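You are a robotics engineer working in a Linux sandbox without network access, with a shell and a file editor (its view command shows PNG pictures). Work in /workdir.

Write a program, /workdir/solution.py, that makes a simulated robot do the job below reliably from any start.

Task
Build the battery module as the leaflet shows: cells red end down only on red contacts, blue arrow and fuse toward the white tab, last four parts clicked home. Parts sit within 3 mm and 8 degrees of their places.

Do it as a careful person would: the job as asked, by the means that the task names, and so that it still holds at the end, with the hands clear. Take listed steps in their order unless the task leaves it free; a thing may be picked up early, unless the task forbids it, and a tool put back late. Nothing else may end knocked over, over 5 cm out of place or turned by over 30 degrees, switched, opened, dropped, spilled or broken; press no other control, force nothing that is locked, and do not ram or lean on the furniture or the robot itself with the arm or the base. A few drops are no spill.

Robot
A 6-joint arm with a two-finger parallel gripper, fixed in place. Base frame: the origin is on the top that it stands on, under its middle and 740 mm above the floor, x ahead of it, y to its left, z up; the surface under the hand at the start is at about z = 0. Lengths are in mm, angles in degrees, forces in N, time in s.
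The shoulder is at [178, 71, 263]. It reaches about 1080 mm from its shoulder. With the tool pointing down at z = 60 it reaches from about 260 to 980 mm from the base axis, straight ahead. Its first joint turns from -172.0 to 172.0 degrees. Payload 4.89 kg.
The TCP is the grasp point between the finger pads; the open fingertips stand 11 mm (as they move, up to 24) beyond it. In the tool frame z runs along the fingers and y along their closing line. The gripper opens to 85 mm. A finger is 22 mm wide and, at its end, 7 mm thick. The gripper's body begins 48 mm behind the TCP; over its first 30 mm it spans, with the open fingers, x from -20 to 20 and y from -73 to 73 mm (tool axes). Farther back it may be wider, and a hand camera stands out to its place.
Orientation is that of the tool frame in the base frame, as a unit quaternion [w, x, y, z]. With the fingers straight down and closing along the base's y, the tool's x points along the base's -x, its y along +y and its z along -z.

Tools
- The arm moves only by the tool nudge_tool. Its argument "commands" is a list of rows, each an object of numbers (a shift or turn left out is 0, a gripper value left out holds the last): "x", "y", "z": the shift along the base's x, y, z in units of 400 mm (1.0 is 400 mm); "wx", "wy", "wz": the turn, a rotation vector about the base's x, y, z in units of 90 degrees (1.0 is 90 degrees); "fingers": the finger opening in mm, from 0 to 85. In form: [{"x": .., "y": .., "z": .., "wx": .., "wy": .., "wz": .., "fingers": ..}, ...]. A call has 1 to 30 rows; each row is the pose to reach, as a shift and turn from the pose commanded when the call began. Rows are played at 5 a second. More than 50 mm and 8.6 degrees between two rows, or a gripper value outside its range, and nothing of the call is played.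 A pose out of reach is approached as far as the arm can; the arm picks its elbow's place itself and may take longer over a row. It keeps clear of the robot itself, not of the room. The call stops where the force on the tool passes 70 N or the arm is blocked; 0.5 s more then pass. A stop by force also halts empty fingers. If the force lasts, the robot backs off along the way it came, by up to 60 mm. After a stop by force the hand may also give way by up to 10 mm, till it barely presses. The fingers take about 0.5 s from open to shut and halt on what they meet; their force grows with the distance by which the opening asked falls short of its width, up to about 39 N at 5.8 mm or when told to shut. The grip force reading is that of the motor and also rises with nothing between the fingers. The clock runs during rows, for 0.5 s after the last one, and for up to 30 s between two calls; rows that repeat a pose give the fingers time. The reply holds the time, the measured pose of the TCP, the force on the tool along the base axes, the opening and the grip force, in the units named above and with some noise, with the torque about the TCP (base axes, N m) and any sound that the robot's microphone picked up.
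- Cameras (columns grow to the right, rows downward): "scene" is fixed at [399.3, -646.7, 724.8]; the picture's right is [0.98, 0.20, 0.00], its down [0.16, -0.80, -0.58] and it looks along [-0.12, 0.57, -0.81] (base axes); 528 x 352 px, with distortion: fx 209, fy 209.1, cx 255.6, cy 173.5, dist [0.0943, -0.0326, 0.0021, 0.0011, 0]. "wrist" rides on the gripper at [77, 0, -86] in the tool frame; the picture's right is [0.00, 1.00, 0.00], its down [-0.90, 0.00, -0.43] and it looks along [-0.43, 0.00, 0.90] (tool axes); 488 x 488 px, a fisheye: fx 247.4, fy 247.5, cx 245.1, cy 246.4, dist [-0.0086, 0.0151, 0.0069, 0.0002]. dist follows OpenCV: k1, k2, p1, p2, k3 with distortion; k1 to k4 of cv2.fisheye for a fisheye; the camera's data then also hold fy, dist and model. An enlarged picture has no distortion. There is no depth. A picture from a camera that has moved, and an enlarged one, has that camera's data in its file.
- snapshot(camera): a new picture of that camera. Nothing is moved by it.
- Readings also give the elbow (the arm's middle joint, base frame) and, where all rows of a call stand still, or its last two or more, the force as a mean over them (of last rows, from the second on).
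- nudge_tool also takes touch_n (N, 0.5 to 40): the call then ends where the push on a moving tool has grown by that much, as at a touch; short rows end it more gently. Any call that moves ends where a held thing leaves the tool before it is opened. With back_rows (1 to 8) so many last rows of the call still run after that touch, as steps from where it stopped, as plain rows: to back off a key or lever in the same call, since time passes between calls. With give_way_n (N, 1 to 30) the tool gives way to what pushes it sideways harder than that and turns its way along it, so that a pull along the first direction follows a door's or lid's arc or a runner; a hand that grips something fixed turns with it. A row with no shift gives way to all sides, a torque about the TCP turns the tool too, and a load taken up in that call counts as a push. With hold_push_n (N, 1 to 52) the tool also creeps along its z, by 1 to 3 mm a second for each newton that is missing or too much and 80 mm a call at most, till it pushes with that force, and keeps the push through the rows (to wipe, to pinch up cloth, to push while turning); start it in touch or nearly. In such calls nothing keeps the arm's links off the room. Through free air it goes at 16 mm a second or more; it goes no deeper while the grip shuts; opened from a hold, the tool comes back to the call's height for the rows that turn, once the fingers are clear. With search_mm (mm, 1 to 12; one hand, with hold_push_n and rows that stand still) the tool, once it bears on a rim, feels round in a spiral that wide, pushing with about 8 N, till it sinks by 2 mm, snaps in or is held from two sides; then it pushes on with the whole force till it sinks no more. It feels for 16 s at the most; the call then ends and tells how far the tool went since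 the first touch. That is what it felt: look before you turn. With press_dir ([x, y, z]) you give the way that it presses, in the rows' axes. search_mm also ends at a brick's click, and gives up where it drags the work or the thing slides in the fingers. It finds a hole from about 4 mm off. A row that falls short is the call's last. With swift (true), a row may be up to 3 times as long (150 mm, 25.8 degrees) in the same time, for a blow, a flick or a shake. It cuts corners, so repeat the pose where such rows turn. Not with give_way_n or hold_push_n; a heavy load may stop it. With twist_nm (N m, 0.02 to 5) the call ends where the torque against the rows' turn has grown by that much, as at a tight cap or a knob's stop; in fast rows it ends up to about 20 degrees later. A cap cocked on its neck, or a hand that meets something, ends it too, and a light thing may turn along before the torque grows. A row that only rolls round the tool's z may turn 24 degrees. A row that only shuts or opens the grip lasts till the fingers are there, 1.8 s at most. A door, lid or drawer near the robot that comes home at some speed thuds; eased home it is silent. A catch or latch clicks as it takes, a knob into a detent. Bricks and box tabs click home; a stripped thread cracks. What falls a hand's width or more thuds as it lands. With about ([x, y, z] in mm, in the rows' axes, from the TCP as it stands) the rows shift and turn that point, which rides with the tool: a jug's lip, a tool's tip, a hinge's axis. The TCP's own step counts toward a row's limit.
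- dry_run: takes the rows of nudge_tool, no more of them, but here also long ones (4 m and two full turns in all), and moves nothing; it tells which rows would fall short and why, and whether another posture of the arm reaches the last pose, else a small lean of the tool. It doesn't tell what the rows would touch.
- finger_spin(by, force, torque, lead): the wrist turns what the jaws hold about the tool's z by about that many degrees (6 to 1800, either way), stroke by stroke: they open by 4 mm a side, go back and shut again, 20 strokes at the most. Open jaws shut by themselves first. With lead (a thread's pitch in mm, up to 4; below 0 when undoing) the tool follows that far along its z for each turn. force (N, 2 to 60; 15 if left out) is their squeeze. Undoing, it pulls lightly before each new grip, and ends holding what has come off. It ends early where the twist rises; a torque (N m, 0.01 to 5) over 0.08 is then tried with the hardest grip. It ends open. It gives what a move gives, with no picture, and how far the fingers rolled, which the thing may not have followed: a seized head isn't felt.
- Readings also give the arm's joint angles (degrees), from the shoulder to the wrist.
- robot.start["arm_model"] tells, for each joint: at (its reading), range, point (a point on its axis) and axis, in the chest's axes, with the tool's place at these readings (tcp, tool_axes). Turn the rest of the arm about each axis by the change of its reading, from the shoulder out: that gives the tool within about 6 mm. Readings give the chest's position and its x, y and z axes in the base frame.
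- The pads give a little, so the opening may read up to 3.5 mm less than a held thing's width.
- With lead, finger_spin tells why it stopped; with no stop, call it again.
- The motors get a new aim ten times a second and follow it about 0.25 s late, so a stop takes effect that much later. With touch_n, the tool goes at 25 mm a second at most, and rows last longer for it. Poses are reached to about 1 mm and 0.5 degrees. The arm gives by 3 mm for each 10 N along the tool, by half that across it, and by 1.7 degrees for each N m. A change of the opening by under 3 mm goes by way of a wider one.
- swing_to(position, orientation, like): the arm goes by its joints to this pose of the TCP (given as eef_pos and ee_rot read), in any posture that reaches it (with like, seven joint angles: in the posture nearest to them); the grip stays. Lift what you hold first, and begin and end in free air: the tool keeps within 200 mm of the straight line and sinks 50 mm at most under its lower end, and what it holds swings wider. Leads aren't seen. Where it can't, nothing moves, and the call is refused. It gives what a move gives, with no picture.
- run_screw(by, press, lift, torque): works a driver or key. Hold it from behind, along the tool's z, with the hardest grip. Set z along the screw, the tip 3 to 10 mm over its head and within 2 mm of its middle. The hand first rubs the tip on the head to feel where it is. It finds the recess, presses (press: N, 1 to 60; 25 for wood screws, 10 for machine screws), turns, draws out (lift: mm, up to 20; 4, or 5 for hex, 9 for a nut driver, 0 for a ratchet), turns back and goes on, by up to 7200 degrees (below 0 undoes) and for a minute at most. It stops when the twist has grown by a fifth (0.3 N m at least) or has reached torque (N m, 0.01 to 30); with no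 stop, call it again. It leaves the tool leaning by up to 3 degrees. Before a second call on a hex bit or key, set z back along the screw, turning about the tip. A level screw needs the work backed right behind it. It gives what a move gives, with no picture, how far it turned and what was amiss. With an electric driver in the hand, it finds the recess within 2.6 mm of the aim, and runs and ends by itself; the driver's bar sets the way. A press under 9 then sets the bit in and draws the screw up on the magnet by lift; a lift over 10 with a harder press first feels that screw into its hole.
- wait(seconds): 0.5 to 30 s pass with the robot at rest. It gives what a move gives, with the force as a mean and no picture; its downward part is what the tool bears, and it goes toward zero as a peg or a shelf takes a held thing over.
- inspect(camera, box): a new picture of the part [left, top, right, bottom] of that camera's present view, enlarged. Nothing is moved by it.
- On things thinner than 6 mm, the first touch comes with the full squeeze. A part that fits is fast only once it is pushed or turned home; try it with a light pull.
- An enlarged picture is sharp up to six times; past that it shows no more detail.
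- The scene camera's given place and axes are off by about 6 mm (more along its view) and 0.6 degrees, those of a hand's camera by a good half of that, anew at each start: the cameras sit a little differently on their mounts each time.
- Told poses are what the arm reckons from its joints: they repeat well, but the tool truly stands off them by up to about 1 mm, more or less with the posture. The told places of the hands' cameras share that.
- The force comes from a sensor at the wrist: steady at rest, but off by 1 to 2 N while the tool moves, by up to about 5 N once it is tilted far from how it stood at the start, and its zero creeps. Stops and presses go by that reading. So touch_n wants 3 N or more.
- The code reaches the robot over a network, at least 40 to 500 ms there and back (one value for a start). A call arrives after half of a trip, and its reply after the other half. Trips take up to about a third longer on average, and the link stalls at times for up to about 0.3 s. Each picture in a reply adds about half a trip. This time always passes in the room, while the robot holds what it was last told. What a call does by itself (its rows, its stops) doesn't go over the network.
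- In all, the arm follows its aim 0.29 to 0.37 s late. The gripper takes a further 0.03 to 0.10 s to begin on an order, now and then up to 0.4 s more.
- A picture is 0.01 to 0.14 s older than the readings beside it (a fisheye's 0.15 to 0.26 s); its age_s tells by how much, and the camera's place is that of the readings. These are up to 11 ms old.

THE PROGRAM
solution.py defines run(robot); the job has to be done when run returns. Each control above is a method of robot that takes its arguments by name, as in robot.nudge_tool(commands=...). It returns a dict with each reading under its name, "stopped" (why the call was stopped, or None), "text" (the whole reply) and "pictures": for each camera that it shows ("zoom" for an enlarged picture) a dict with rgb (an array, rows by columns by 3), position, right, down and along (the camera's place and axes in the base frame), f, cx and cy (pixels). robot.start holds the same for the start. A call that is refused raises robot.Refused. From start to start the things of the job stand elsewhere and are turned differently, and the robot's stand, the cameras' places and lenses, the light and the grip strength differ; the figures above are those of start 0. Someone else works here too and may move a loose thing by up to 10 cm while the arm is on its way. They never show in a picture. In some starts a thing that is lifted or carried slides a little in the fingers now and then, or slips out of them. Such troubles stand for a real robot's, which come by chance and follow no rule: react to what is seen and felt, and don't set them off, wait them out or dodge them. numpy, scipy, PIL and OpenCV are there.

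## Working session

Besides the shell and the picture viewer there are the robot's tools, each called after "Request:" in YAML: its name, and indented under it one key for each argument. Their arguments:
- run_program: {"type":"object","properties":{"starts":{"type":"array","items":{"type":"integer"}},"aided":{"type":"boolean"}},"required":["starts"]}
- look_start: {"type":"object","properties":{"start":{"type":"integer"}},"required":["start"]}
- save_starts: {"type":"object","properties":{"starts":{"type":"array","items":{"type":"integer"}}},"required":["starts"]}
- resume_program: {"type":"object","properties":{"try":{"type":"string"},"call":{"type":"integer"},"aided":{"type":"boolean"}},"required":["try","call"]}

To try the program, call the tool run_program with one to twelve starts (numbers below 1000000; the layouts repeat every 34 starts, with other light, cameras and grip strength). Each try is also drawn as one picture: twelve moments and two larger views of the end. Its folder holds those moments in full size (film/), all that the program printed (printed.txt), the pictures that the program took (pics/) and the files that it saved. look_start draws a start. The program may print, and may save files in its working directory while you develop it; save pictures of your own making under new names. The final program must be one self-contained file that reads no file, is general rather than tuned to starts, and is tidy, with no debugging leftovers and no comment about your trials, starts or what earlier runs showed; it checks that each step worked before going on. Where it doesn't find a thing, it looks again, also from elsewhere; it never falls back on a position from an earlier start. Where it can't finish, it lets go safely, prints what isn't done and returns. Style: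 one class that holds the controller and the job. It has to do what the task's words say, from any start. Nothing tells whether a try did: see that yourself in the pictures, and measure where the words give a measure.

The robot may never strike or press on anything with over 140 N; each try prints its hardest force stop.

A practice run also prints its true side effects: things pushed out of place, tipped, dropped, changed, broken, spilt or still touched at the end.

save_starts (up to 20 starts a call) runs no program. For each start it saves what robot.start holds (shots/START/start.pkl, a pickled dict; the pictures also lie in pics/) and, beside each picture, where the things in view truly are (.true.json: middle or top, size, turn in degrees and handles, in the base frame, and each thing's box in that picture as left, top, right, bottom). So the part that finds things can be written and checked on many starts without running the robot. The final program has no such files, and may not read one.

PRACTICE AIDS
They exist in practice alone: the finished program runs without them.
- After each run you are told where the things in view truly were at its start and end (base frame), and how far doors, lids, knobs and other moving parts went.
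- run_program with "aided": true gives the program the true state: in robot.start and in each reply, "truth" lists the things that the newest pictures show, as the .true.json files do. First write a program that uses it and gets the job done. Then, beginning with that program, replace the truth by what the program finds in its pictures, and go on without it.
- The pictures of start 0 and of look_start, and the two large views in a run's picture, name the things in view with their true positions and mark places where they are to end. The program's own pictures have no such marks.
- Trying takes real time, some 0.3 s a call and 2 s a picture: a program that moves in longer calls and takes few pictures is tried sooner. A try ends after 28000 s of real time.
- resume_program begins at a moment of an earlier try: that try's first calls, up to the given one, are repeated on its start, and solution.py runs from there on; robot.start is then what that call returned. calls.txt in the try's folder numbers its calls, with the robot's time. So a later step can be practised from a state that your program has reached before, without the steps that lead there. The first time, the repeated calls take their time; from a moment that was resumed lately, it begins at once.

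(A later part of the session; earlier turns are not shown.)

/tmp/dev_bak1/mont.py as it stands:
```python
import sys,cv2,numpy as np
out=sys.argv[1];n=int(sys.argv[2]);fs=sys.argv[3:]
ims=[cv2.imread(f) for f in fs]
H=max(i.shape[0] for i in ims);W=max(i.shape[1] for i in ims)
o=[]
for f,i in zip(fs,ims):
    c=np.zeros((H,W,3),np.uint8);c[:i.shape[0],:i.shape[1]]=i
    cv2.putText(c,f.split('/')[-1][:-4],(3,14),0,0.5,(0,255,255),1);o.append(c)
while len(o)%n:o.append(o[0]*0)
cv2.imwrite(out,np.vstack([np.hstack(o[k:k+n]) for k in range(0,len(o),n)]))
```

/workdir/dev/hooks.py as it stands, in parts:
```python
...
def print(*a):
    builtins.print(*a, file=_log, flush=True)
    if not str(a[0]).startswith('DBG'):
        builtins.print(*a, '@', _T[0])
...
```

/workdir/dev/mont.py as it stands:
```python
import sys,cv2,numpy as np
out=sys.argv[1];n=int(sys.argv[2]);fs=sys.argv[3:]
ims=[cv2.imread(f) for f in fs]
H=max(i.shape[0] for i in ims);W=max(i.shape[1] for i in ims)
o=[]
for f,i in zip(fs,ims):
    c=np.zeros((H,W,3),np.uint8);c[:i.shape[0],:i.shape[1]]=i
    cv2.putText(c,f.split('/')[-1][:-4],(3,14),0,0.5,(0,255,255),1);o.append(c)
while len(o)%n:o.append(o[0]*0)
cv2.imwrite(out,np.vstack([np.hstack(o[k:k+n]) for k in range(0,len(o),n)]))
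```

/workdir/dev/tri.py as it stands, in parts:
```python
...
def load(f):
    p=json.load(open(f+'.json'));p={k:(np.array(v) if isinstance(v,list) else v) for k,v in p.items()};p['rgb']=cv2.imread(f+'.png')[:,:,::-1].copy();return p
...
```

```bash
cd /workdir; cat > dev/t_slides.py <<'EOF'
import re,glob,sys,numpy as np
for d in sorted(glob.glob(sys.argv[1])):
    L=open(d+'/log.txt').read().split('\n')
    n=0; out=[]; step=None
    for l in L:
        if 'STEP' in l: step=l.split()[2]
        if 'squeeze gap' in l: n+=1
        if 'in hand' in l and l.startswith('DBG'):
            v=re.findall(r'\[([^\]]*)\]',l)
            a=np.array(v[1].split(),float); b=np.array(v[2].split(),float)
            if np.linalg.norm(a)>2.6 or np.linalg.norm(b)>3: out.append(f'  #{n} step{step} slide {l.split()[5]} {a} {b}')
        if 'left the fingers' in l: out.append(f'  #{n} step{step} DROP {l.split()[2]}')
    print(d,n); print('\n'.join(out))
EOF
python3 dev/t_slides.py 'runs/016*'
```

```text
runs/016_start103 24
  #1 step0 DROP cell
runs/016_start105 21
  #5 step3 slide cell [-2.9 -0.7  3.2] [ 0.  -1.1  0. ]
  #6 step3 DROP cell
  #13 step4 slide cell [-2.4  0.6  2.9] [0.1 0.  0.2]
  #14 step4 DROP cell
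  #20 step5 slide cell [-4.8 -0.5  2.6] [0.1 3.6 0.1]
runs/016_start107 23
  #11 step5 DROP cell
  #16 step7 slide bus [0.4 0.4 4.9] [-0.1  0.7  0. ]
runs/016_start108 29
  #3 step2 DROP cell
  #7 step3 DROP cell
  #9 step3 DROP cell
  #16 step4 DROP cell
  #20 step4 DROP cell
  #26 step5 DROP cell
runs/016_start113 25
  #25 step6 DROP cell
runs/016_start116 20
  #1 step0 slide cell [-0.5  0.3  3.8] [ 0.1  0.2 -0. ]
  #2 step1 DROP cell
  #7 step3 DROP cell
runs/016_start118 22
  #3 step2 slide cell [0.4 1.1 5.7] [-0.2  0.1  0. ]
  #3 step2 slide cell [-0.6  0.5 12.4] [-0.3 -2.2 -0. ]
  #4 step3 DROP cell
  #5 step3 DROP cell
  #12 step4 slide cell [ 0.1 -0.8  3.5] [-0.1  0.6 -0. ]
runs/016_start119 36
  #3 step2 DROP cell
  #9 step4 DROP cell
  #17 step5 DROP cell
  #21 step6 DROP cell
  #23 step6 DROP cell
  #32 step11 DROP fuse
  #34 step11 slide fuse [2.3 0.6 7.1] [0.  5.2 0.1]
  #35 step12 slide case [ 1.2 -0.6 11.2] [ 0.5 -0.1 -0.2]
runs/016_start123 21
  #17 step7 slide bus [-0.1  0.3  5. ] [-0.1  0.4  0.1]
runs/016_start124 23
  #5 step3 DROP cell
  #7 step3 slide cell [-0.2  0.4  0.4] [-0.1  3.8 -0.1]
  #11 step4 slide cell [-2.4  0.8  3.7] [ 0.1 10.4  0.1]
  #18 step7 slide bus [-0.1 -0.9  6.7] [ 0.1  0.9 -0. ]
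  #22 step11 slide fuse [ 1.  -0.4  1. ] [-0.   3.4 -0. ]
runs/016_start129 26
  #24 step11 slide fuse [-4.  -0.8  2.8] [ 0.  -0.8  0.2]
  #25 step12 slide case [-0.9 -1.1  3.9] [-0.  -0.   0.1]
runs/016_start132 25
  #22 step11 slide fuse [-3.   0.   4.5] [ 0.  -1.4 -0.1]
  #24 step12 slide case [ 2.5 -0.4  0.6] [ 0.3  0.5 -0.2]
```

```bash
cd /workdir; grep -v -E 'creep' runs/016_start108/log.txt | cut -c1-200 | sed -n 15,150p
```

```text
DBG 6 t95 locate cell 0.88 [ 801.2 -186.7   38.4] tilt 0.0 [0.58, 0.88] | true-est [-0.2  0.7  0.6] tilt 0 yaw 156.0
DBG squeeze gap 26.0 F [ 0.5 -0.2  0.5] off [-0.2  0.  -0.3]
DBG 7 t109 in hand cell 0.85 [ 550.7 -287.    83.3] tilt 0.4 [-0.7 -0.7  1.4] [-0.  -0.2 -0. ] | true-est [0.3 0.  1.7] tilt 0 yaw 141.0
DBG felt [-0.4  0.1 -1.4] [0.3 0.8 3.5] False
DBG 8 t122 built cell 0.92 [ 549.9 -287.4   48.8] tilt 0.2 [0.  0.  0.4] [ 0.2 -0.1  0.6] | true-est [0.1 0.4 0.2] tilt 0 yaw 141.0
DBG STEP 2 cell t 122.0
DBG 9 t126 locate cell 0.89 [ 785.3 -127.1   38.4] tilt 0.0 [0.67, 0.89] | true-est [-0.3  1.1  0.6] tilt 0 yaw -112.0
DBG grip cell lean 0 room 2.35 suits True open 40
DBG 10 t131 locate cell 0.89 [ 785.4 -127.    38.4] tilt 0.0 [0.6, 0.89] | true-est [-0.4  1.   0.6] tilt 0 yaw -112.0
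DBG squeeze gap 26.0 F [ 0.4 -0.7 -0.2] off [-0.5  0.3 -0.5]
DBG heard: thud 0 nudge_tool
DBG reply 144.6 [ 573.  -247.5  130.3] [ 0.   0.3 -0.7] 0.0 ['heard: thud', 'stopped in row 15: the held thing left the tool; the commanded pose is now the measured one']
Trouble: the cell has left the fingers.
DBG stock [('board', 367, -425, 0.78)] missing {}
DBG STEP 2 cell t 160.3
DBG 11 t166 built cell 0.34 [ 575.1 -244.8   48.2] tilt 0.7 [ 1.4  1.7 -0.2] [-0.5  0.4  0.1] | true-est [40.9 11.8 -7.2] tilt 0 yaw -108.0
DBG 12 t173 built cell 0.30 [ 575.3 -246.    55.3] tilt 0.2 [1.7 0.9 6.9] [-0.   0.2 -0. ] | true-est [ 40.7  13.  -14.3] tilt 0 yaw -108.0
Trouble: the cell does not sit in its place.
DBG stock [('board', 367, -425, 0.71)] missing {}
DBG STEP 2 cell t 188.7
DBG 13 t196 locate cell 0.90 [ 616.6 -233.7   38.4] tilt 0.0 [0.54, 0.9] | true-est [-0.6  0.7  2.6] tilt 0 yaw -108.0
DBG grip cell lean 0 room 3.0 suits True open 40
DBG 14 t200 locate cell 0.82 [ 616.8 -233.8   38.4] tilt 0.0 [0.47, 0.82] | true-est [-0.8  0.8  2.6] tilt 0 yaw -108.0
DBG squeeze gap 25.6 F [ 0.3 -0.4  0.7] off [-0.   0.1  0.3]
DBG 15 t214 in hand cell 0.86 [ 575.7 -247.5   84.5] tilt 0.4 [ 1.1  1.4 -0.7] [-0.2  0.3  0. ] | true-est [-0.7  0.5  1.5] tilt 1 yaw -168.0
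DBG felt [ 0.1  0.1 -1.4] [0.  0.3 3.3] False
DBG 16 t227 built cell 0.90 [ 574.2 -246.2   48.9] tilt 0.2 [0.6 0.7 0.5] [ 0.1  0.2 -0.6] | true-est [-0.2  0.2  0.1] tilt 0 yaw -168.0
DBG STEP 3 cell t 226.7
DBG 17 t231 locate cell 0.90 [ 852.8 -195.3   38.4] tilt 0.0 [0.62, 0.9] | true-est [-0.8  0.3  0.6] tilt 0 yaw 133.0
DBG grip cell lean 0 room 3.0 suits False open 40
DBG 18 t235 locate cell 0.90 [ 852.9 -195.4   38.4] tilt 0.0 [0.58, 0.9] | true-est [-0.9  0.4  0.6] tilt 0 yaw 133.0
DBG squeeze gap 26.0 F [0.4 0.6 0.2] off [-0.3  0.4  0.9]
DBG 19 t249 in hand cell 0.92 [ 730.9 -322.4   76.9] tilt 0.1 [-0.4  1.2  0.6] [ 0.1 -0.2 -0. ] | true-est [0.1 0.4 1.1] tilt 0 yaw 118.0
DBG squeeze gap 26.0 F [-0.2 -1.7  2.1] off [-0.6  0.4 -0.1]
DBG 20 t266 in hand cell 0.96 [ 730.8 -321.2   70.5] tilt 90.0 [-0.1  1.2  0.7] [-0.  0.  0.] | true-est [-0.8  0.2  1.5] tilt 90 yaw 135.0
DBG squeeze gap 26.0 F [ 0.3 -2.2  1.7] off [-0.1  0.2 -0.4]
DBG reply 282.1 [ 740.8 -311.3   90.1] [-0.4 -3.   0.5] 0.0 ['stopped in row 10: the held thing left the tool; the commanded pose is now the measured one']
Trouble: the cell has left the fingers.
DBG stock [('board', 367, -425, 0.7)] missing {}
DBG STEP 3 cell t 293.9
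DBG 21 t303 locate cell 0.83 [ 743.8 -302.2   13. ] tilt 90.0 [0.83] | true-est [ 0.2 -0.8  0. ] tilt 90 yaw 138.0
DBG grip cell lean 0 room 3.0 suits False open 40
DBG 22 t308 locate cell 0.84 [ 744.  -302.4   13. ] tilt 90.0 [0.84] | true-est [ 0.  -0.6  0. ] tilt 90 yaw 138.0
DBG squeeze gap 25.6 F [ 0.7 -0.2  0.1] off [ 0.2  0.4 -0.2]
DBG 23 t322 in hand cell 0.90 [641.9 -50.3  57. ] tilt 89.4 [-0.3 -1.   1.4] [-0.   0.7  0.4] | true-est [-0.9 -0.7  1. ] tilt 90 yaw 136.0
DBG squeeze gap 26.0 F [-0.3 -2.3  1.9] off [-0.7 -0.4 -0.9]
DBG reply 337.3 [650.  -40.8  90.5] [ 0.1 -1.8 -0.4] 0.0 ['stopped in row 11: the held thing left the tool; the commanded pose is now the measured one']
Trouble: the cell has left the fingers.
DBG stock [('board', 367, -425, 0.79)] missing {}
DBG STEP 3 cell t 353.1
DBG 24 t363 locate cell 0.88 [662.8 -13.6  13. ] tilt 90.0 [0.88] | true-est [-0.8  0.6  0. ] tilt 90 yaw 113.0
DBG grip cell lean 0 room 3.0 suits False open 40
DBG 25 t367 locate cell 0.85 [662.9 -13.6  13. ] tilt 90.0 [0.85] | true-est [-0.9  0.6  0. ] tilt 90 yaw 113.0
DBG squeeze gap 25.6 F [0.7 0.1 0.2] off [0.  0.1 0.2]
DBG 26 t381 in hand cell 0.90 [ 730.9 -321.4   57.8] tilt 89.2 [-0.  -0.7  0.7] [ 0.   0.7 -0. ] | true-est [-0.9 -0.6  0.2] tilt 90 yaw 135.0
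DBG squeeze gap 26.0 F [ 0.2 -1.9  1.3] off [-0.1 -0.6  0.2]
DBG 27 t398 in hand cell 0.82 [ 729.9 -321.1   55.7] tilt 178.9 [ 1.4 -0.   0.4] [-0.2 -1.2  0.3] | true-est [ 0.1  0.1 -0.7] tilt 179 yaw 103.0
DBG 28 t412 locate cell 0.93 [ 729.7 -321.3   32.4] tilt 180.0 [0.93, 0.6] | true-est [-0.7  0.3  0.6] tilt 180 yaw 103.0
DBG grip cell lean 0 room 3.0 suits True open 40
DBG 29 t417 locate cell 0.93 [ 729.8 -321.2   32.4] tilt 180.0 [0.93, 0.4] | true-est [-0.8  0.2  0.6] tilt 180 yaw 103.0
DBG squeeze gap 26.0 F [-0.1 -0.1  0.6] off [ 0.7 -0.2  0.2]
DBG 30 t431 in hand cell 0.85 [ 549.7 -233.7  130.9] tilt 179.8 [-0.3 -0.1  0.2] [ 0.2  0.2 -0. ] | true-est [-0.7  0.7  0.1] tilt 180 yaw 101.0
DBG felt [ 0.6  0.  12.9] [ 0.8  0.5 -0.8] False
DBG 31 t445 built cell 0.81 [ 549.6 -232.9   48.8] tilt 179.9 [-0.5  0.3  0.4] [ 0.1 -0.   0. ] | true-est [ 0.4 -0.1 -0.8] tilt 180 yaw 103.0
DBG STEP 4 cell t 444.9
DBG 32 t449 locate cell 0.90 [ 836.5 -135.7   38.4] tilt 0.0 [0.61, 0.9] | true-est [0.5 0.7 0.6] tilt 0 yaw -135.0
DBG grip cell lean 0 room 3.0 suits False open 40
DBG 33 t454 locate cell 0.90 [ 836.7 -135.7   38.4] tilt 0.0 [0.54, 0.9] | true-est [0.3 0.7 0.6] tilt 0 yaw -135.0
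DBG squeeze gap 26.0 F [ 0.4 -0.1 -0.1] off [0.7 0.8 0.1]
DBG 34 t468 in hand cell 0.87 [ 729.9 -320.9   76.2] tilt 0.4 [-0.2 -0.7  1.1] [ 0.1  0.  -0. ] | true-est [ 0.1 -0.1  0.8] tilt 0 yaw -90.0
DBG squeeze gap 26.0 F [ 0.9  0.9 -1.5] off [ 0.4  0.4 -0.2]
DBG 35 t486 in hand cell 0.96 [ 729.9 -321.6   71.9] tilt 89.9 [-0.4 -0.9  0.7] [-0.  -0.1  0. ] | true-est [0.1 0.6 1.1] tilt 90 yaw -45.0
DBG squeeze gap 26.0 F [ 0.5  0.3 -1.7] off [-0.2  0.5  0.4]
DBG 36 t504 in hand cell 0.87 [ 729.9 -321.5   54.9] tilt 179.6 [-1.6 -0.9  0.9] [-0.1  0.2 -0.3] | true-est [0.1 0.5 0.1] tilt 180 yaw -1.0
DBG 37 t518 locate cell 0.94 [ 730.3 -320.2   32.4] tilt 180.0 [0.94, 0.62] | true-est [-0.3  0.2  0.6] tilt 180 yaw -1.0
DBG grip cell lean 0 room 3.0 suits True open 40
DBG 38 t522 locate cell 0.93 [ 730.4 -320.1   32.4] tilt 180.0 [0.93, 0.65] | true-est [-0.4  0.1  0.6] tilt 180 yaw -1.0
DBG squeeze gap 26.0 F [ 0.6 -0.8 -0.1] off [-0.5  0.4 -0.5]
DBG reply 532.6 [ 730.3 -320.1   94.6] [ 0.1 -0.8 -0.7] 0.0 ['stopped in row 5: the held thing left the tool; the commanded pose is now the measured one']
Trouble: the cell has left the fingers.
DBG stock [('board', 367, -425, 0.6)] missing {'cell': 1}
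DBG stock [('board', 367, -422, 0.74)] missing {'cell': 1}
DBG stock [('rack', 829, -162, 0.84)] missing {'cell': 1}
DBG stock [('board', 367, -425, 0.79)] missing {'cell': 1}
DBG STEP 4 cell t 583.8
DBG 39 t593 locate cell 0.90 [ 888.1 -144.8   38.4] tilt 0.0 [0.63, 0.9] | true-est [-0.1  0.8  0.6] tilt 0 yaw -158.0
DBG grip cell lean 0 room 3.0 suits False open 40
DBG 40 t597 locate cell 0.89 [ 888.2 -144.9   38.4] tilt 0.0 [0.51, 0.89] | true-est [-0.2  0.9  0.6] tilt 0 yaw -158.0
DBG squeeze gap 26.0 F [ 0.1 -0.3  0.3] off [0.9 0.4 0.8]
DBG 41 t611 in hand cell 0.93 [642.  -81.2  76.9] tilt 0.2 [-1.3  1.3  0.8] [-0.2 -0.1  0. ] | true-est [-1.   1.2  1.1] tilt 0 yaw -128.0
DBG squeeze gap 26.0 F [ 0.8 -3.3  0.7] off [-0.3  0.3  0.5]
DBG 42 t628 in hand cell 0.97 [641.3 -80.8  70.9] tilt 89.9 [-0.4  0.8 -0. ] [ 0.  -0.  -0.1] | true-est [-0.3 -0.2  1.1] tilt 90 yaw -179.0
DBG squeeze gap 26.0 F [ 1.  -2.9 -0.3] off [-0.6 -0.   0.5]
DBG 43 t646 in hand cell 0.74 [641.5 -80.5  56.5] tilt 179.4 [-0.2  0.6 -0.3] [-0.2 -0.2 -0.4] | true-est [-0.5  0.5 -0.5] tilt 180 yaw 133.0
DBG 44 t660 locate cell 0.91 [640.3 -79.9  32.4] tilt 180.0 [0.91, 0.59] | true-est [-0.3  0.9  0.6] tilt 180 yaw 133.0
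DBG grip cell lean 0 room 3.0 suits True open 40
DBG 45 t665 locate cell 0.91 [640.4 -79.8  32.4] tilt 180.0 [0.91, 0.66] | true-est [-0.4  0.8  0.6] tilt 180 yaw 133.0
DBG squeeze gap 26.0 F [ 0.5 -0.5  1.9] off [-0.2 -0.6  0.7]
DBG reply 677.0 [ 616.5 -140.2  245.7] [ 0.7 -0.9 -0.4] 0.0 ['stopped in row 8: the held thing left the tool; the commanded pose is now the measured one']
Trouble: the cell has left the fingers.
DBG stock [('board', 367, -425, 0.76)] missing {'cell': 1}
DBG stock [('board', 367, -422, 0.82)] missing {'cell': 1}
DBG stock [('rack', 829, -162, 0.84)] missing {'cell': 1}
DBG stock [('board', 367, -425, 0.84)] missing {'cell': 1}
DBG STEP 4 cell t 730.0
DBG 46 t739 locate cell 0.89 [ 588.9 -100.2   13. ] tilt 90.0 [0.89] | true-est [0.1 0.2 0. ] tilt 90 yaw 112.0
DBG grip cell lean 0 room 3.0 suits False open 40
DBG 47 t743 locate cell 0.83 [ 589.3 -100.4   13. ] tilt 90.0 [0.83] | true-est [-0.3  0.4  0. ] tilt 90 yaw 112.0
DBG squeeze gap 26.0 F [ 0.3 -0.3 -0.2] off [0.2 0.1 0.1]
DBG 48 t756 in hand cell 0.93 [701.1   8.   56.5] tilt 89.4 [-0.7  0.8  1. ] [0.  0.4 0.4] | true-est [-0.1  1.   0.5] tilt 90 yaw 135.0
DBG squeeze gap 26.0 F [ 0.5  1.4 -1.4] off [-0.4 -0.3  0.3]
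DBG 49 t773 in hand cell 0.93 [700.9   7.   56.6] tilt 179.4 [-0.1  1.3  1. ] [-0.1 -0.7  0.1] | true-est [ 0.1  2.  -0.6] tilt 179 yaw 154.0
DBG 50 t788 locate cell 0.92 [702.1  11.   32.4] tilt 180.0 [0.92, 0.68] 
DBG grip cell lean 0 room 3.0 suits True open 40
DBG 51 t792 locate cell 0.92 [702.   10.9  32.4] tilt 180.0 [0.92, 0.69] 
DBG squeeze gap 25.6 F [ 0.2 -0.4  0.7] off [-0.1 -0.5  1.1]
DBG 52 t806 in hand cell 0.92 [ 526.5 -274.2  130.1] tilt 179.5 [ 0.4  0.7 -0. ] [ 0.7 -0.1 -0. ] | true-est [-0.5  0.2  0.9] tilt 179 yaw 124.0
DBG felt [ 0.2  0.2 12.6] [ 1.1 -0.7 -0.6] False
DBG 53 t821 built cell 0.91 [ 526.6 -274.5   48.6] tilt 179.6 [ 0.1 -0.9  0.2] [0.3 0.2 0. ] | true-est [-0.6  0.5 -0.6] tilt 180 yaw 122.0
DBG STEP 5 cell t 820.6
DBG 54 t825 locate cell 0.93 [ 898.9 -280.9   32.4] tilt 0.0 [0.93, 0.71] | true-est [0.1 0.9 0.6] tilt 0 yaw -92.0
DBG grip cell lean 0 room 3.0 suits False open 40
DBG 55 t829 locate cell 0.93 [ 898.9 -280.8   32.4] tilt 0.0 [0.93, 0.56] | true-est [0.1 0.8 0.6] tilt 0 yaw -92.0
DBG squeeze gap 26.0 F [ 0.5 -0.3 -0.3] off [0.1 0.3 0.2]
DBG 56 t844 in hand cell 0.89 [671.4   7.6  76.6] tilt 0.3 [-0.9  1.3  0.8] [ 0.  -0.2  0. ] | true-est [-0.4  1.4  1.4] tilt 0 yaw -75.0
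DBG squeeze gap 26.0 F [ 0.1 -2.8  2.4] off [0.  0.2 0.1]
DBG 57 t861 in hand cell 0.97 [672.3   9.   71.2] tilt 89.7 [-0.5  0.9  0.7] [ 0.  -0.  -0.1] | true-est [-1.3  0.   0.8] tilt 90 yaw -45.0
DBG squeeze gap 26.0 F [-0.1 -2.1  2.4] off [-0.   0.2 -0.3]
DBG reply 877.6 [678.2  15.9  91. ] [-0.6 -2.3  0.7] 0.0 ['stopped in row 12: the held thing left the tool; the commanded pose is now the measured one']
Trouble: the cell has left the fingers.
DBG stock [('board', 367, -425, 0.69)] missing {'cell': 1}
DBG stock [('board', 367, -422, 0.82)] missing {'cell': 1}
DBG stock [('rack', 829, -162, 0.85)] missing {'cell': 1}
DBG stock [('board', 367, -425, 0.8)] missing {'cell': 1}
DBG STEP 5 cell t 929.2
DBG 58 t940 locate cell 0.84 [697.9  27.6  13. ] tilt 90.0 [0.84] | true-est [0.1 0.4 0. ] tilt 90 yaw -43.0
```

```bash
cd /workdir; for s in 116 118 123 124; do echo == $s; grep -v creep runs/016_start$s/log.txt | tail -22 | head -14 | cut -c1-250; done; echo; grep -n -B6 -A3 'no way' runs/016_start119/log.txt runs/016_start123/log.txt | head -40 | cut -c1-250
```

```text
== 116
Trouble: there is no clear way.
DBG stock [] missing {}
DBG STEP 11 fuse t 704.6
DBG 71 t712 locate fuse 0.94 [  53.6 -242.6    4.5] tilt 90.0 [0.94] | true-est [1.4 1.6 0.5] tilt 90 yaw 158.0
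DBG no way [  83.9 -291.   104. ] [] [2.3]
Trouble: there is no clear way.
DBG stock [('rest', 201, -372, 0.78)] missing {}
DBG STEP 11 fuse t 722.0
DBG 72 t730 locate fuse 0.93 [  53.6 -242.6    4.5] tilt 90.0 [0.93] | true-est [1.4 1.6 0.5] tilt 90 yaw 158.0
DBG no way [  84.4 -291.   104. ] [] [2.3]
Trouble: there is no clear way.
DBG stock [] missing {}
DBG STEP 11 fuse t 739.7
DBG 73 t748 locate fuse 0.90 [  53.4 -242.4    4.5] tilt 90.0 [0.9] | true-est [1.6 1.4 0.5] tilt 90 yaw 158.0
== 118
Trouble: there is no clear way.
DBG stock [] missing {}
DBG STEP 11 fuse t 730.1
DBG 71 t737 locate fuse 0.88 [ 834.9 -254.5    4.5] tilt 90.0 [0.88] | true-est [ 0.1 -0.5  2.5] tilt 90 yaw -156.0
DBG no way [ 835.  -243.1  118.5] [] [3.]
Trouble: there is no clear way.
DBG stock [] missing {}
DBG STEP 11 fuse t 746.4
DBG 72 t754 locate fuse 0.94 [ 835.9 -254.7    5.7] tilt 91.8 [0.67] | true-est [-0.9 -0.3  1.3] tilt 90 yaw -156.0
DBG no way [ 835.  -243.6  118.9] [] [3.]
Trouble: there is no clear way.
DBG stock [] missing {}
DBG STEP 11 fuse t 764.7
DBG 73 t774 locate fuse 0.85 [ 835.5 -256.     3.9] tilt 92.0 [0.71] | true-est [-0.5  1.   3.1] tilt 90 yaw -156.0
== 123
Trouble: there is no clear way.
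DBG stock [] missing {}
DBG STEP 11 fuse t 709.0
DBG 68 t717 locate fuse 0.86 [ 225.2 -278.3    4.7] tilt 89.7 [0.73] | true-est [-0.2  0.3  2.3] tilt 90 yaw 3.0
DBG no way [ 227.7 -287.9  118.9] [] [3.]
Trouble: there is no clear way.
DBG stock [] missing {}
DBG STEP 11 fuse t 727.8
DBG 69 t736 locate fuse 0.87 [ 225.4 -277.8    6.8] tilt 90.9 [0.77] | true-est [-0.4 -0.2  0.2] tilt 90 yaw 3.0
DBG no way [ 227.4 -287.6  118.1] [] [3.]
Trouble: there is no clear way.
DBG stock [] missing {}
DBG STEP 11 fuse t 747.3
DBG 70 t755 locate fuse 0.86 [ 225.4 -277.5    7. ] tilt 91.2 [0.76] | true-est [-0.4 -0.5  0. ] tilt 90 yaw 3.0
== 124
Trouble: there is no clear way.
DBG stock [('rack', 352, -99, 0.83)] missing {}
DBG STEP 13 lid t 882.2
DBG 75 t889 locate lid 0.62 [ 973.7 -421.4    5.7] tilt 0.2 [0.53] | true-est [ 1.3 -1.6  1.3] tilt 0 yaw 61.0
DBG no way [ 916.1 -421.   109.4] [] [3.]
Trouble: there is no clear way.
DBG stock [('rack', 352, -99, 0.85)] missing {}
DBG STEP 13 lid t 902.1
DBG 76 t909 locate lid 0.67 [ 973.8 -421.5    5.9] tilt 0.1 [0.58] | true-est [ 1.2 -1.5  1.1] tilt 0 yaw 61.0
DBG no way [ 922.8 -448.5  109.1] [] [3.]
Trouble: there is no clear way.
DBG stock [] missing {}
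DBG STEP 13 lid t 921.7
DBG 77 t929 locate lid 0.59 [ 973.5 -421.4    5.9] tilt 0.2 [0.57] | true-est [ 1.5 -1.6  1.1] tilt 0 yaw 61.0

runs/016_start119/log.txt-201-DBG squeeze gap 28.8 F [-0.9  0.   1.3] off [-0.1  0.2  0.1]
runs/016_start119/log.txt-202-DBG 83 t933 in hand fuse 0.81 [584.7 -80.7  47.5] tilt 92.0 [-0.2 -0.7  1.1] [ 0.  -1.9 -0.1] | true-est [0.3 0.7 1.5] tilt 90 yaw -90.0
runs/016_start119/log.txt-203-DBG 84 t946 locate fuse 0.91 [584.  -80.    4.5] tilt 90.0 [0.91] | true-est [1.  1.  0.5] tilt 90 yaw -90.0
runs/016_start119/log.txt-204-DBG grip fuse lean 38 room 2.42 suits True open 43
runs/016_start119/log.txt-205-DBG 85 t950 locate fuse 0.90 [584.  -80.    4.5] tilt 90.0 [0.9] | true-est [1.  1.  0.5] tilt 90 yaw -90.0
runs/016_start119/log.txt-206-DBG squeeze gap 28.8 F [-1.8 -2.5 -0.2] off [-0.1 -0.5  0.1]
runs/016_start119/log.txt:207:DBG no way [569.1 -79.3  44.2] [array([ 550. , -259.5,  173.6]), array([ 550.6, -215.3,  173.6])] [3.  1.3 1.3]
runs/016_start119/log.txt-208-Trouble: there is no clear way.
runs/016_start119/log.txt-209-DBG heard: thud 1 nudge_tool
runs/016_start119/log.txt-210-DBG reply 965.2 [ 551.3 -221.8  269.9] [-2.1 -0.2  0.3] 0.0 ['heard: thud', 'stopped in row 12: the held thing left the tool; the commanded pose is now the measured one']
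--
runs/016_start123/log.txt-76-DBG 38 t405 built cell 0.78 [ 523.5 -324.4   48.9] tilt 179.7 [-0.5 -0.9  0.5] [ 0.1 -0.3  0. ] | true-est [-0.5 -0.6 -0.9] tilt 180 yaw 19.0
runs/016_start123/log.txt-77-DBG STEP 6 cell t 405.4
runs/016_start123/log.txt-78-DBG 39 t410 locate cell 0.93 [ 900.4 -194.8   32.4] tilt 0.0 [0.93, 0.57] | true-est [-0.4 -0.2  0.6] tilt 0 yaw -72.0
runs/016_start123/log.txt-79-DBG grip cell lean 0 room 3.0 suits True open 40
runs/016_start123/log.txt-80-DBG 40 t413 locate cell 0.94 [ 900.3 -194.9   32.4] tilt 0.0 [0.94, 0.47] | true-est [-0.3 -0.1  0.6] tilt 0 yaw -72.0
runs/016_start123/log.txt-81-DBG squeeze gap 26.0 F [0.2 0.1 0.3] off [ 0.3  0.2 -0.3]
runs/016_start123/log.txt:82:DBG no way [ 899.9 -194.9   94.6] [] [3.]
runs/016_start123/log.txt-83-Trouble: there is no clear way.
runs/016_start123/log.txt-84-DBG stock [] missing {}
runs/016_start123/log.txt-85-DBG 41 t441 in hand cell 0.94 [ 681.5 -340.5   76.8] tilt 0.3 [-0.1  0.5  1.2] [ 0.2 -0.2  0. ] | true-est [-0.5 -0.5  1.2] tilt 0 yaw -113.0
--
runs/016_start123/log.txt-141-DBG heard: snap 1 nudge_tool
runs/016_start123/log.txt-142-DBG creep 5.5 [-1.   1.6  8.7]
runs/016_start123/log.txt-143-DBG 64 t653 built cap 0.96 [ 500.7 -313.   123.1] tilt 0.7 [ 0.2 -0.5  1.2] [0.7 0.1 0.1] | true-est [-0.7  1.  -0.1] tilt 0 yaw -157.0
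runs/016_start123/log.txt-144-DBG under board 0.89 [ 0.4  0.1 -0.1] [  0.4  -2.3 110.4] -0.8
runs/016_start123/log.txt-145-DBG STEP 11 fuse t 652.7
runs/016_start123/log.txt-146-DBG 65 t657 locate fuse 0.86 [ 225.9 -277.4    5.8] tilt 91.6 [0.69] | true-est [-0.9 -0.6  1.2] tilt 90 yaw 3.0
runs/016_start123/log.txt:147:DBG no way [ 224.8 -290.6  118.7] [] [3.]
runs/016_start123/log.txt-148-Trouble: there is no clear way.
runs/016_start123/log.txt-149-DBG stock [] missing {}
runs/016_start123/log.txt-150-DBG STEP 11 fuse t 671.3
runs/016_start123/log.txt-151-DBG 66 t679 locate fuse 0.86 [ 225.2 -278.1    4.8] tilt 89.8 [0.73] | true-est [-0.2  0.1  2.2] tilt 90 yaw 3.0
runs/016_start123/log.txt:152:DBG no way [ 227.6 -288.3  118.9] [] [3.]
runs/016_start123/log.txt-153-Trouble: there is no clear way.
runs/016_start123/log.txt-154-DBG stock [] missing {}
runs/016_start123/log.txt-155-DBG STEP 11 fuse t 690.3
runs/016_start123/log.txt-156-DBG 67 t698 locate fuse 0.87 [ 225.4 -278.5    4.8] tilt 89.7 [0.76] | true-est [-0.4  0.5  2.2] tilt 90 yaw 3.0
runs/016_start123/log.txt:157:DBG no way [ 224.9 -288.3  119.1] [] [3.]
runs/016_start123/log.txt-158-Trouble: there is no clear way.
```

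```bash
cd /workdir; grep -v creep runs/016_start113/log.txt | sed -n '85,175p' | cut -c1-220
```

```text
DBG 43 t444 locate cell 0.94 [729.2 -29.8  32.4] tilt 0.0 [0.94, 0.73] | true-est [-0.2 -1.2  0.6] tilt 0 yaw 119.0
DBG grip cell lean 0 room 3.0 suits False open 40
DBG 44 t447 locate cell 0.95 [729.2 -29.9  32.4] tilt 0.0 [0.95, 0.55] | true-est [-0.2 -1.1  0.6] tilt 0 yaw 119.0
DBG squeeze gap 25.9 F [ 0.  -0.1  0.5] off [-0.7 -0.3  0.1]
DBG 45 t457 in hand cell 0.93 [729.2 -28.6  77. ] tilt 0.4 [-0.2  1.1  0.7] [-0.3 -0.2 -0. ] | true-est [-0.2 -1.4  1. ] tilt 0 yaw 120.0
DBG 46 t470 locate cell 0.95 [729.4 -29.3  32.4] tilt 0.0 [0.95, 0.76] | true-est [ 0.6 -0.7  0.6] tilt 0 yaw 120.0
DBG grip cell lean 0 room 3.0 suits False open 40
DBG 47 t473 locate cell 0.94 [729.3 -29.4  32.4] tilt 0.0 [0.94, 0.63] | true-est [ 0.7 -0.6  0.6] tilt 0 yaw 120.0
DBG squeeze gap 25.9 F [0.  0.6 0.3] off [-0.8 -0.   0.5]
DBG 48 t484 in hand cell 0.93 [729.2 -28.8  77.3] tilt 0.2 [0.4 0.6 0.5] [-0.  -0.2  0. ] | true-est [ 0.8 -1.2  0.7] tilt 0 yaw 119.0
Trouble: the cell could not be gripped as it is needed.
DBG stock [] missing {'fuse': 1}
DBG STEP 6 cell t 506.7
DBG 49 t514 locate cell 0.93 [729.6 -29.   32.4] tilt 0.0 [0.93, 0.59] | true-est [ 0.4 -1.   0.6] tilt 0 yaw 120.0
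DBG grip cell lean 0 room 3.0 suits False open 40
DBG 50 t517 locate cell 0.94 [729.5 -28.8  32.4] tilt 0.0 [0.94, 0.44] | true-est [ 0.5 -1.2  0.6] tilt 0 yaw 120.0
DBG squeeze gap 25.7 F [0.2 0.4 0.8] off [-0.  -0.4 -0.7]
DBG 51 t530 in hand cell 0.92 [ 578.7 -358.9   76.7] tilt 0.7 [-1.1 -0.8  0.9] [ 0.3 -0.3  0. ] | true-est [ 0.3 -1.1  1.3] tilt 1 yaw 77.0
DBG 52 t543 locate cell 0.95 [ 579.8 -359.5   32.4] tilt 0.0 [0.95, 0.73] | true-est [ 0.2 -0.5  0.6] tilt 0 yaw 77.0
DBG grip cell lean 0 room 3.0 suits False open 40
DBG 53 t547 locate cell 0.95 [ 579.8 -359.4   32.4] tilt 0.0 [0.95, 0.38] | true-est [ 0.2 -0.6  0.6] tilt 0 yaw 77.0
DBG squeeze gap 25.9 F [ 0.2 -0.9  0.1] off [-0.1 -0.   0.2]
DBG 54 t558 in hand cell 0.91 [ 608.7 -358.2   77.5] tilt 0.2 [ 0.1 -1.4  0.4] [ 0.1 -0.2  0. ] | true-est [ 0.3 -0.8  0.5] tilt 0 yaw 91.0
DBG 55 t570 locate cell 0.92 [ 609.7 -359.4   32.4] tilt 0.0 [0.92, 0.71] | true-est [ 0.3 -0.6  0.6] tilt 0 yaw 91.0
DBG grip cell lean 0 room 3.0 suits False open 40
DBG 56 t573 locate cell 0.92 [ 609.9 -359.3   32.4] tilt 0.0 [0.92, 0.53] | true-est [ 0.1 -0.7  0.6] tilt 0 yaw 91.0
DBG squeeze gap 25.9 F [-0.2  0.   0.4] off [-0.5 -0.1  0.2]
DBG 57 t584 in hand cell 0.89 [ 579.4 -358.9   76.8] tilt 0.3 [ 0.3 -0.4  0.6] [ 0.1 -0.1 -0. ] | true-est [-0.4 -1.1  1.2] tilt 0 yaw 89.0
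Trouble: the cell could not be gripped as it is needed.
DBG stock [] missing {'fuse': 1}
DBG STEP 6 cell t 604.9
DBG 58 t611 locate cell 0.93 [ 580.7 -359.    32.4] tilt 0.0 [0.93, 0.74] | true-est [ 0.3 -1.   0.6] tilt 0 yaw 89.0
DBG grip cell lean 0 room 3.0 suits False open 40
DBG 59 t615 locate cell 0.93 [ 580.7 -359.    32.4] tilt 0.0 [0.93, 0.56] | true-est [ 0.3 -1.   0.6] tilt 0 yaw 89.0
DBG squeeze gap 25.7 F [-0.4  0.1  1.7] off [-0.2  0.3  0.5]
DBG 60 t625 in hand cell 0.86 [ 639.4 -329.    77.1] tilt 0.6 [-0.1 -0.8  0.4] [ 0.5 -0.2  0. ] | true-est [-0.4 -1.   0.9] tilt 1 yaw 101.0
DBG 61 t638 locate cell 0.93 [ 640.4 -328.8   32.4] tilt 0.0 [0.93, 0.71] | true-est [ 0.6 -1.2  0.6] tilt 0 yaw 102.0
DBG grip cell lean 0 room 2.4 suits False open 40
DBG 62 t641 locate cell 0.93 [ 640.5 -328.8   32.4] tilt 0.0 [0.93, 0.46] | true-est [ 0.5 -1.2  0.6] tilt 0 yaw 102.0
DBG squeeze gap 25.7 F [ 0.1 -0.5  0.7] off [-0.   0.2  0.6]
DBG 63 t651 in hand cell 0.91 [ 638.9 -329.    76.7] tilt 0.4 [-0.5 -0.9  0.6] [ 0.3 -0.3  0. ] | true-est [ 0.1 -1.   0.3] tilt 0 yaw 101.0
DBG 64 t663 locate cell 0.93 [ 640.4 -328.6   32.4] tilt 0.0 [0.93, 0.74] | true-est [-0.4 -1.4  0.6] tilt 0 yaw 101.0
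DBG grip cell lean 0 room 2.44 suits False open 40
DBG 65 t666 locate cell 0.93 [ 640.4 -328.5   32.4] tilt 0.0 [0.93, 0.47] | true-est [-0.4 -1.5  0.6] tilt 0 yaw 101.0
DBG squeeze gap 25.7 F [-0.4  0.3  0.8] off [-0.   0.8  0. ]
DBG 66 t677 in hand cell 0.92 [ 638.7 -328.1   76.9] tilt 0.2 [-0.1 -0.9  0.8] [-0.1 -0.2  0. ] | true-est [ 0.3 -0.9  1.1] tilt 0 yaw 100.0
Trouble: the cell could not be gripped as it is needed.
DBG stock [] missing {'fuse': 1}
DBG STEP 6 cell t 696.1
DBG 67 t702 locate cell 0.93 [ 640.1 -328.4   32.4] tilt 0.0 [0.93, 0.7] | true-est [-0.1 -1.6  0.6] tilt 0 yaw 99.0
DBG grip cell lean 0 room 2.57 suits False open 40
DBG 68 t706 locate cell 0.94 [ 640.1 -328.4   32.4] tilt 0.0 [0.94, 0.45] | true-est [-0.1 -1.6  0.6] tilt 0 yaw 99.0
DBG squeeze gap 25.7 F [-0.3 -0.1  1.1] off [-0.6  0.4 -0.1]
Trouble: the cell has left the fingers.
DBG reply 717.1 [ 669.7 -269.4  109.3] [-0.4  0.4  0.1] 0.0 ['stopped in row 1: the held thing left the tool; the commanded pose is now the measured one']
DBG stock [] missing {'fuse': 1}
DBG STEP 6 cell t 727.9
DBG 69 t738 locate cell 0.87 [ 991.1 -322.1   13. ] tilt 90.0 [0.87] | true-est [-0.1 -1.9  0. ] tilt 90 yaw -8.0
DBG no way [ 966.2 -311.6  131.8] [] [3.]
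Trouble: there is no clear way.
DBG stock [('cell', 991, -325, 0.79)] missing {'fuse': 1}
DBG STEP 6 cell t 749.0
DBG 70 t760 locate cell 0.85 [ 991.2 -322.    13. ] tilt 90.0 [0.85] | true-est [-0.2 -2.   0. ] tilt 90 yaw -8.0
DBG no way [ 966.5 -311.   132.5] [] [3.]
Trouble: there is no clear way.
DBG stock [('fuse', 322, -138, 0.74)] missing {}
DBG STEP 6 cell t 771.0
DBG 71 t780 locate cell 0.98 [ 991.1 -322.1   13. ] tilt 90.0 [0.98] | true-est [-0.1 -1.9  0. ] tilt 90 yaw -8.0
DBG no way [ 962.2 -324.9  132.2] [] [3.]
Trouble: there is no clear way.
Given up, as too many tries have failed.  Not done: cell, bus plate, sleeve, board, cap, fuse, case, lid.
```

```bash
cd /workdir; python3 dev/mont.py dev/m.png 4 runs/016_start116/d071.jpg runs/016_start118/d071.jpg runs/016_start123/d068.jpg runs/016_start124/d075.jpg; ls shots/16 shots/16/pics; cat dev/env.py; python3 -c "
import json
t=json.load(open('shots/16/pics/000_scene.true.json'))
print(t if not isinstance(t,dict) else t.keys())
" | head -c 2500
```

```text
shots/16:
pics
start.pkl

shots/16/pics:
000_scene.json
000_scene.png
000_scene.true.json
000_wrist.json
000_wrist.png
000_wrist.true.json
import json,pickle,glob,sys,time
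for _f in ('p1_geo','p2_shapes','p3_fit','p4_survey','p5_arm'): exec(open(f'/workdir/dev/{_f}.py').read())
np.set_printoptions(precision=2,suppress=True,linewidth=160)
def loadpic(f):
    f=f[:-4] if f.endswith('.png') else f
    p=json.load(open(f+'.json'));p['rgb']=cv2.imread(f+'.png')[:,:,::-1].copy();return p
def draw(view,shape,pose,screens=(),img=None,col=(255,255,0)):
    a=view.rgb.copy() if img is None else img
    _,px,_,_=outline(view,shape,pose,[*screens,*view.screens])
    for u in px: cv2.circle(a,(int(round(u[0]*16)),int(round(u[1]*16))),12,col,-1,cv2.LINE_AA,4)
    return a
def sheet(ims,n,out='/workdir/dev/m.png',scale=1):
    H=max(i.shape[0] for i in ims);W=max(i.shape[1] for i in ims);o=[]
    for i in ims:
        c=np.zeros((H,W,3),np.uint8);c[:i.shape[0],:i.shape[1]]=i;o.append(c)
    while len(o)%n:o.append(o[0]*0)
    a=np.vstack([np.hstack(o[k:k+n]) for k in range(0,len(o),n)])
    if scale!=1:a=cv2.resize(a,None,fx=scale,fy=scale,interpolation=cv2.INTER_AREA)
    cv2.imwrite(out,a[:,:,::-1])
def rectify(view,pose,half,ppm=5):
    t=np.arange(-half*ppm,half*ppm+1)/ppm;X,Y=np.meshgrid(t,-t)
    return sample(view.rgb,project(view,carry(pose,np.dstack([X,Y,0*X]))))
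def grid(a,half,ppm,step=10):
    a=a.copy()
    for k in range(-int(half//step)*step,int(half)+1,step):
        q=int(round((k+half)*ppm));a[q,::4]=(255,255,0) if k else (255,0,255);a[::4,q]=(255,255,0) if k else (255,0,255)
    return a
def loadd(f):
    d=pickle.load(open(f,'rb'));d['views']=[Record(**w,slopes={},classes={}) for w in d['views']];return d
def sharp(V,sh,p,screens=()):
    t=[]
    for v in V:
        _,px,n,sc=outline(v,sh,p,[*screens,*v.screens]);c=contrast(slopes(v,0.2*sc),px,n);t.append(np.mean(c/(c+0.1)))
    return np.mean(t)
def tune(sets,make,P,spread=[2,2,0,0,0,3],steps=(0.4,0.4,0.2,0.2,0.1,0.1)):
    for step in steps:
        for d in sets: d['pose']=fit(d['views'],make(**P),d['pose'],spread,reaches=(1.2,0.8),screens=d['screens'])[0]
        for k in P:
            sc=[np.mean([sharp(d['views'],make(**{**P,k:P[k]+j*step}),d['pose'],d['screens']) for d in sets]) for j in(-2,-1,0,1,2)];P[k]=round(P[k]+(np.argmax(sc)-2)*step,2)
    print({k:float(v) for k,v in P.items()},[round(fit(d['views'],make(**P),d['pose'],spread,screens=d['screens'])[1],2) for d in sets])
dict_keys(['time_s', 'things'])
```

View /workdir/dev/m.png

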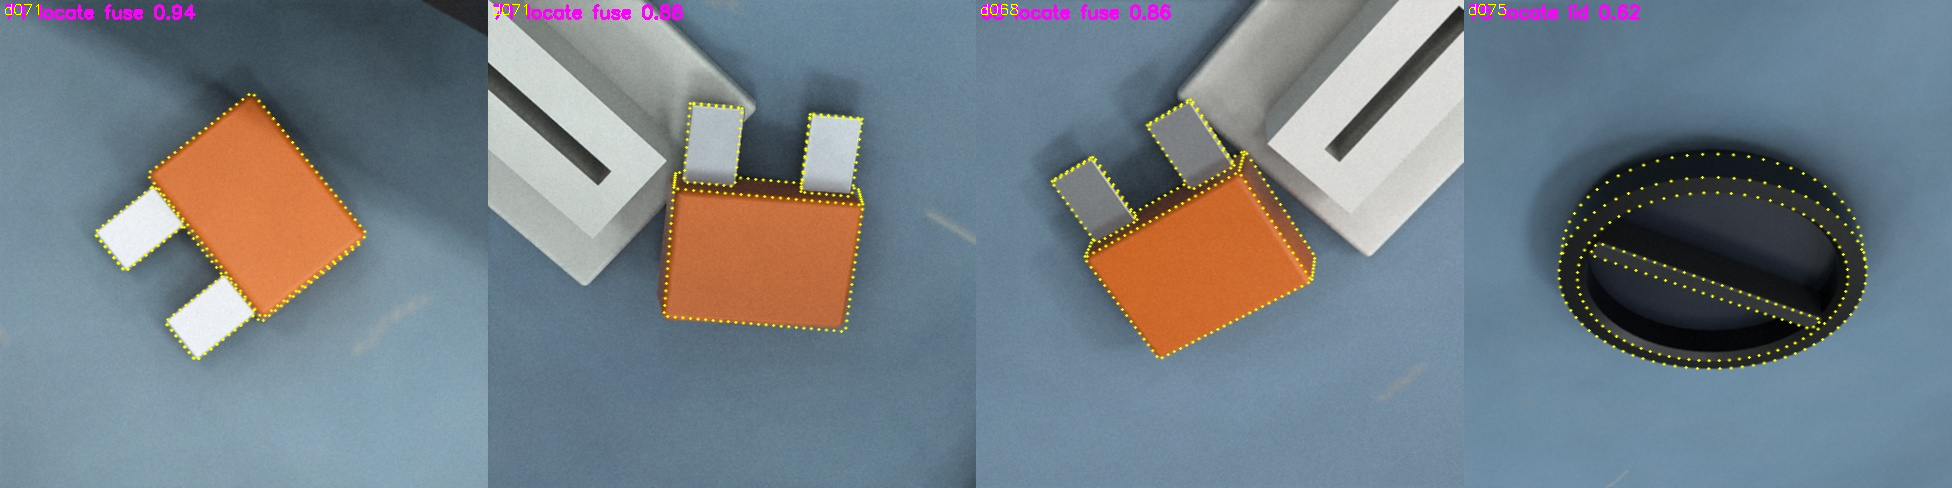

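```bash
cd /workdir; python3 -c "
import json
t=json.load(open('shots/16/pics/000_scene.true.json'))
for x in t['things']: print({k:v for k,v in x.items() if k!='box'})
"
```

```text
{'name': 'green battery cell', 'centre': [184.0, -360.0, 33.0], 'size': [26.0, 26.0, 65.0], 'yaw': -28.0, 'tilt': 0, 'foot_top_z': [0.0, 65.0]}
{'name': 'green battery cell', 'centre': [364.0, -284.0, 39.0], 'size': [26.0, 26.0, 65.0], 'yaw': -33.0, 'tilt': 0, 'foot_top_z': [6.0, 71.0]}
{'name': 'green battery cell', 'centre': [416.0, -280.0, 39.0], 'size': [26.0, 26.0, 65.0], 'yaw': -10.0, 'tilt': 0, 'foot_top_z': [6.0, 71.0]}
{'name': 'green battery cell', 'centre': [632.0, -153.0, 33.0], 'size': [26.0, 26.0, 65.0], 'yaw': -87.0, 'tilt': 0, 'foot_top_z': [0.0, 65.0]}
{'name': 'green battery cell', 'centre': [342.0, -342.0, 39.0], 'size': [26.0, 26.0, 65.0], 'yaw': 36.0, 'tilt': 0, 'foot_top_z': [6.0, 71.0]}
{'name': 'green battery cell', 'centre': [429.0, -509.0, 33.0], 'size': [26.0, 26.0, 65.0], 'yaw': -164.0, 'tilt': 0, 'foot_top_z': [0.0, 65.0]}
{'name': 'green battery cell', 'centre': [407.0, -412.0, 33.0], 'size': [26.0, 26.0, 65.0], 'yaw': -114.0, 'tilt': 0, 'foot_top_z': [0.0, 65.0]}
{'name': 'bus plate', 'centre': [762.0, -385.0, 27.0], 'size': [80.0, 80.0, 54.0], 'yaw': 42.0, 'tilt': 0, 'foot_top_z': [0.0, 54.0]}
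{'name': 'spacer sleeve', 'centre': [871.0, -119.0, 13.0], 'size': [32.0, 32.0, 26.0], 'yaw': -89.0, 'tilt': 0, 'foot_top_z': [0.0, 26.0]}
{'name': 'guard board', 'centre': [973.0, -286.0, 10.0], 'size': [77.0, 75.0, 20.0], 'yaw': -93.0, 'tilt': 0, 'foot_top_z': [0.0, 20.0]}
{'name': 'retainer cap', 'centre': [859.0, -381.0, 9.0], 'size': [25.0, 25.0, 18.0], 'yaw': 51.0, 'tilt': 0, 'foot_top_z': [0.0, 18.0]}
{'name': 'orange fuse', 'centre': [835.0, -255.0, 7.0], 'size': [29.0, 9.0, 33.0], 'yaw': -156.0, 'tilt': 90, 'foot_top_z': [0.0, 14.0]}
{'name': 'module case', 'centre': [425.0, -149.0, 68.0], 'size': [86.0, 86.0, 136.0], 'yaw': 85.0, 'tilt': 0, 'foot_top_z': [0.0, 136.0]}
{'name': 'module lid', 'centre': [769.0, -141.0, 7.0], 'size': [86.0, 86.0, 14.0], 'yaw': -179.0, 'tilt': 0, 'foot_top_z': [0.0, 14.0]}
{'name': 'cell rack', 'centre': [392.0, -310.0, 9.0], 'size': [210.0, 110.0, 18.0], 'yaw': 4.0, 'tilt': 0, 'foot_top_z': [0.0, 18.0]}
{'name': 'contact base', 'centre': [600.0, -294.0, 22.0], 'size': [86.0, 93.0, 28.0], 'yaw': 0.0, 'tilt': 0, 'foot_top_z': [8.0, 36.0]}
```

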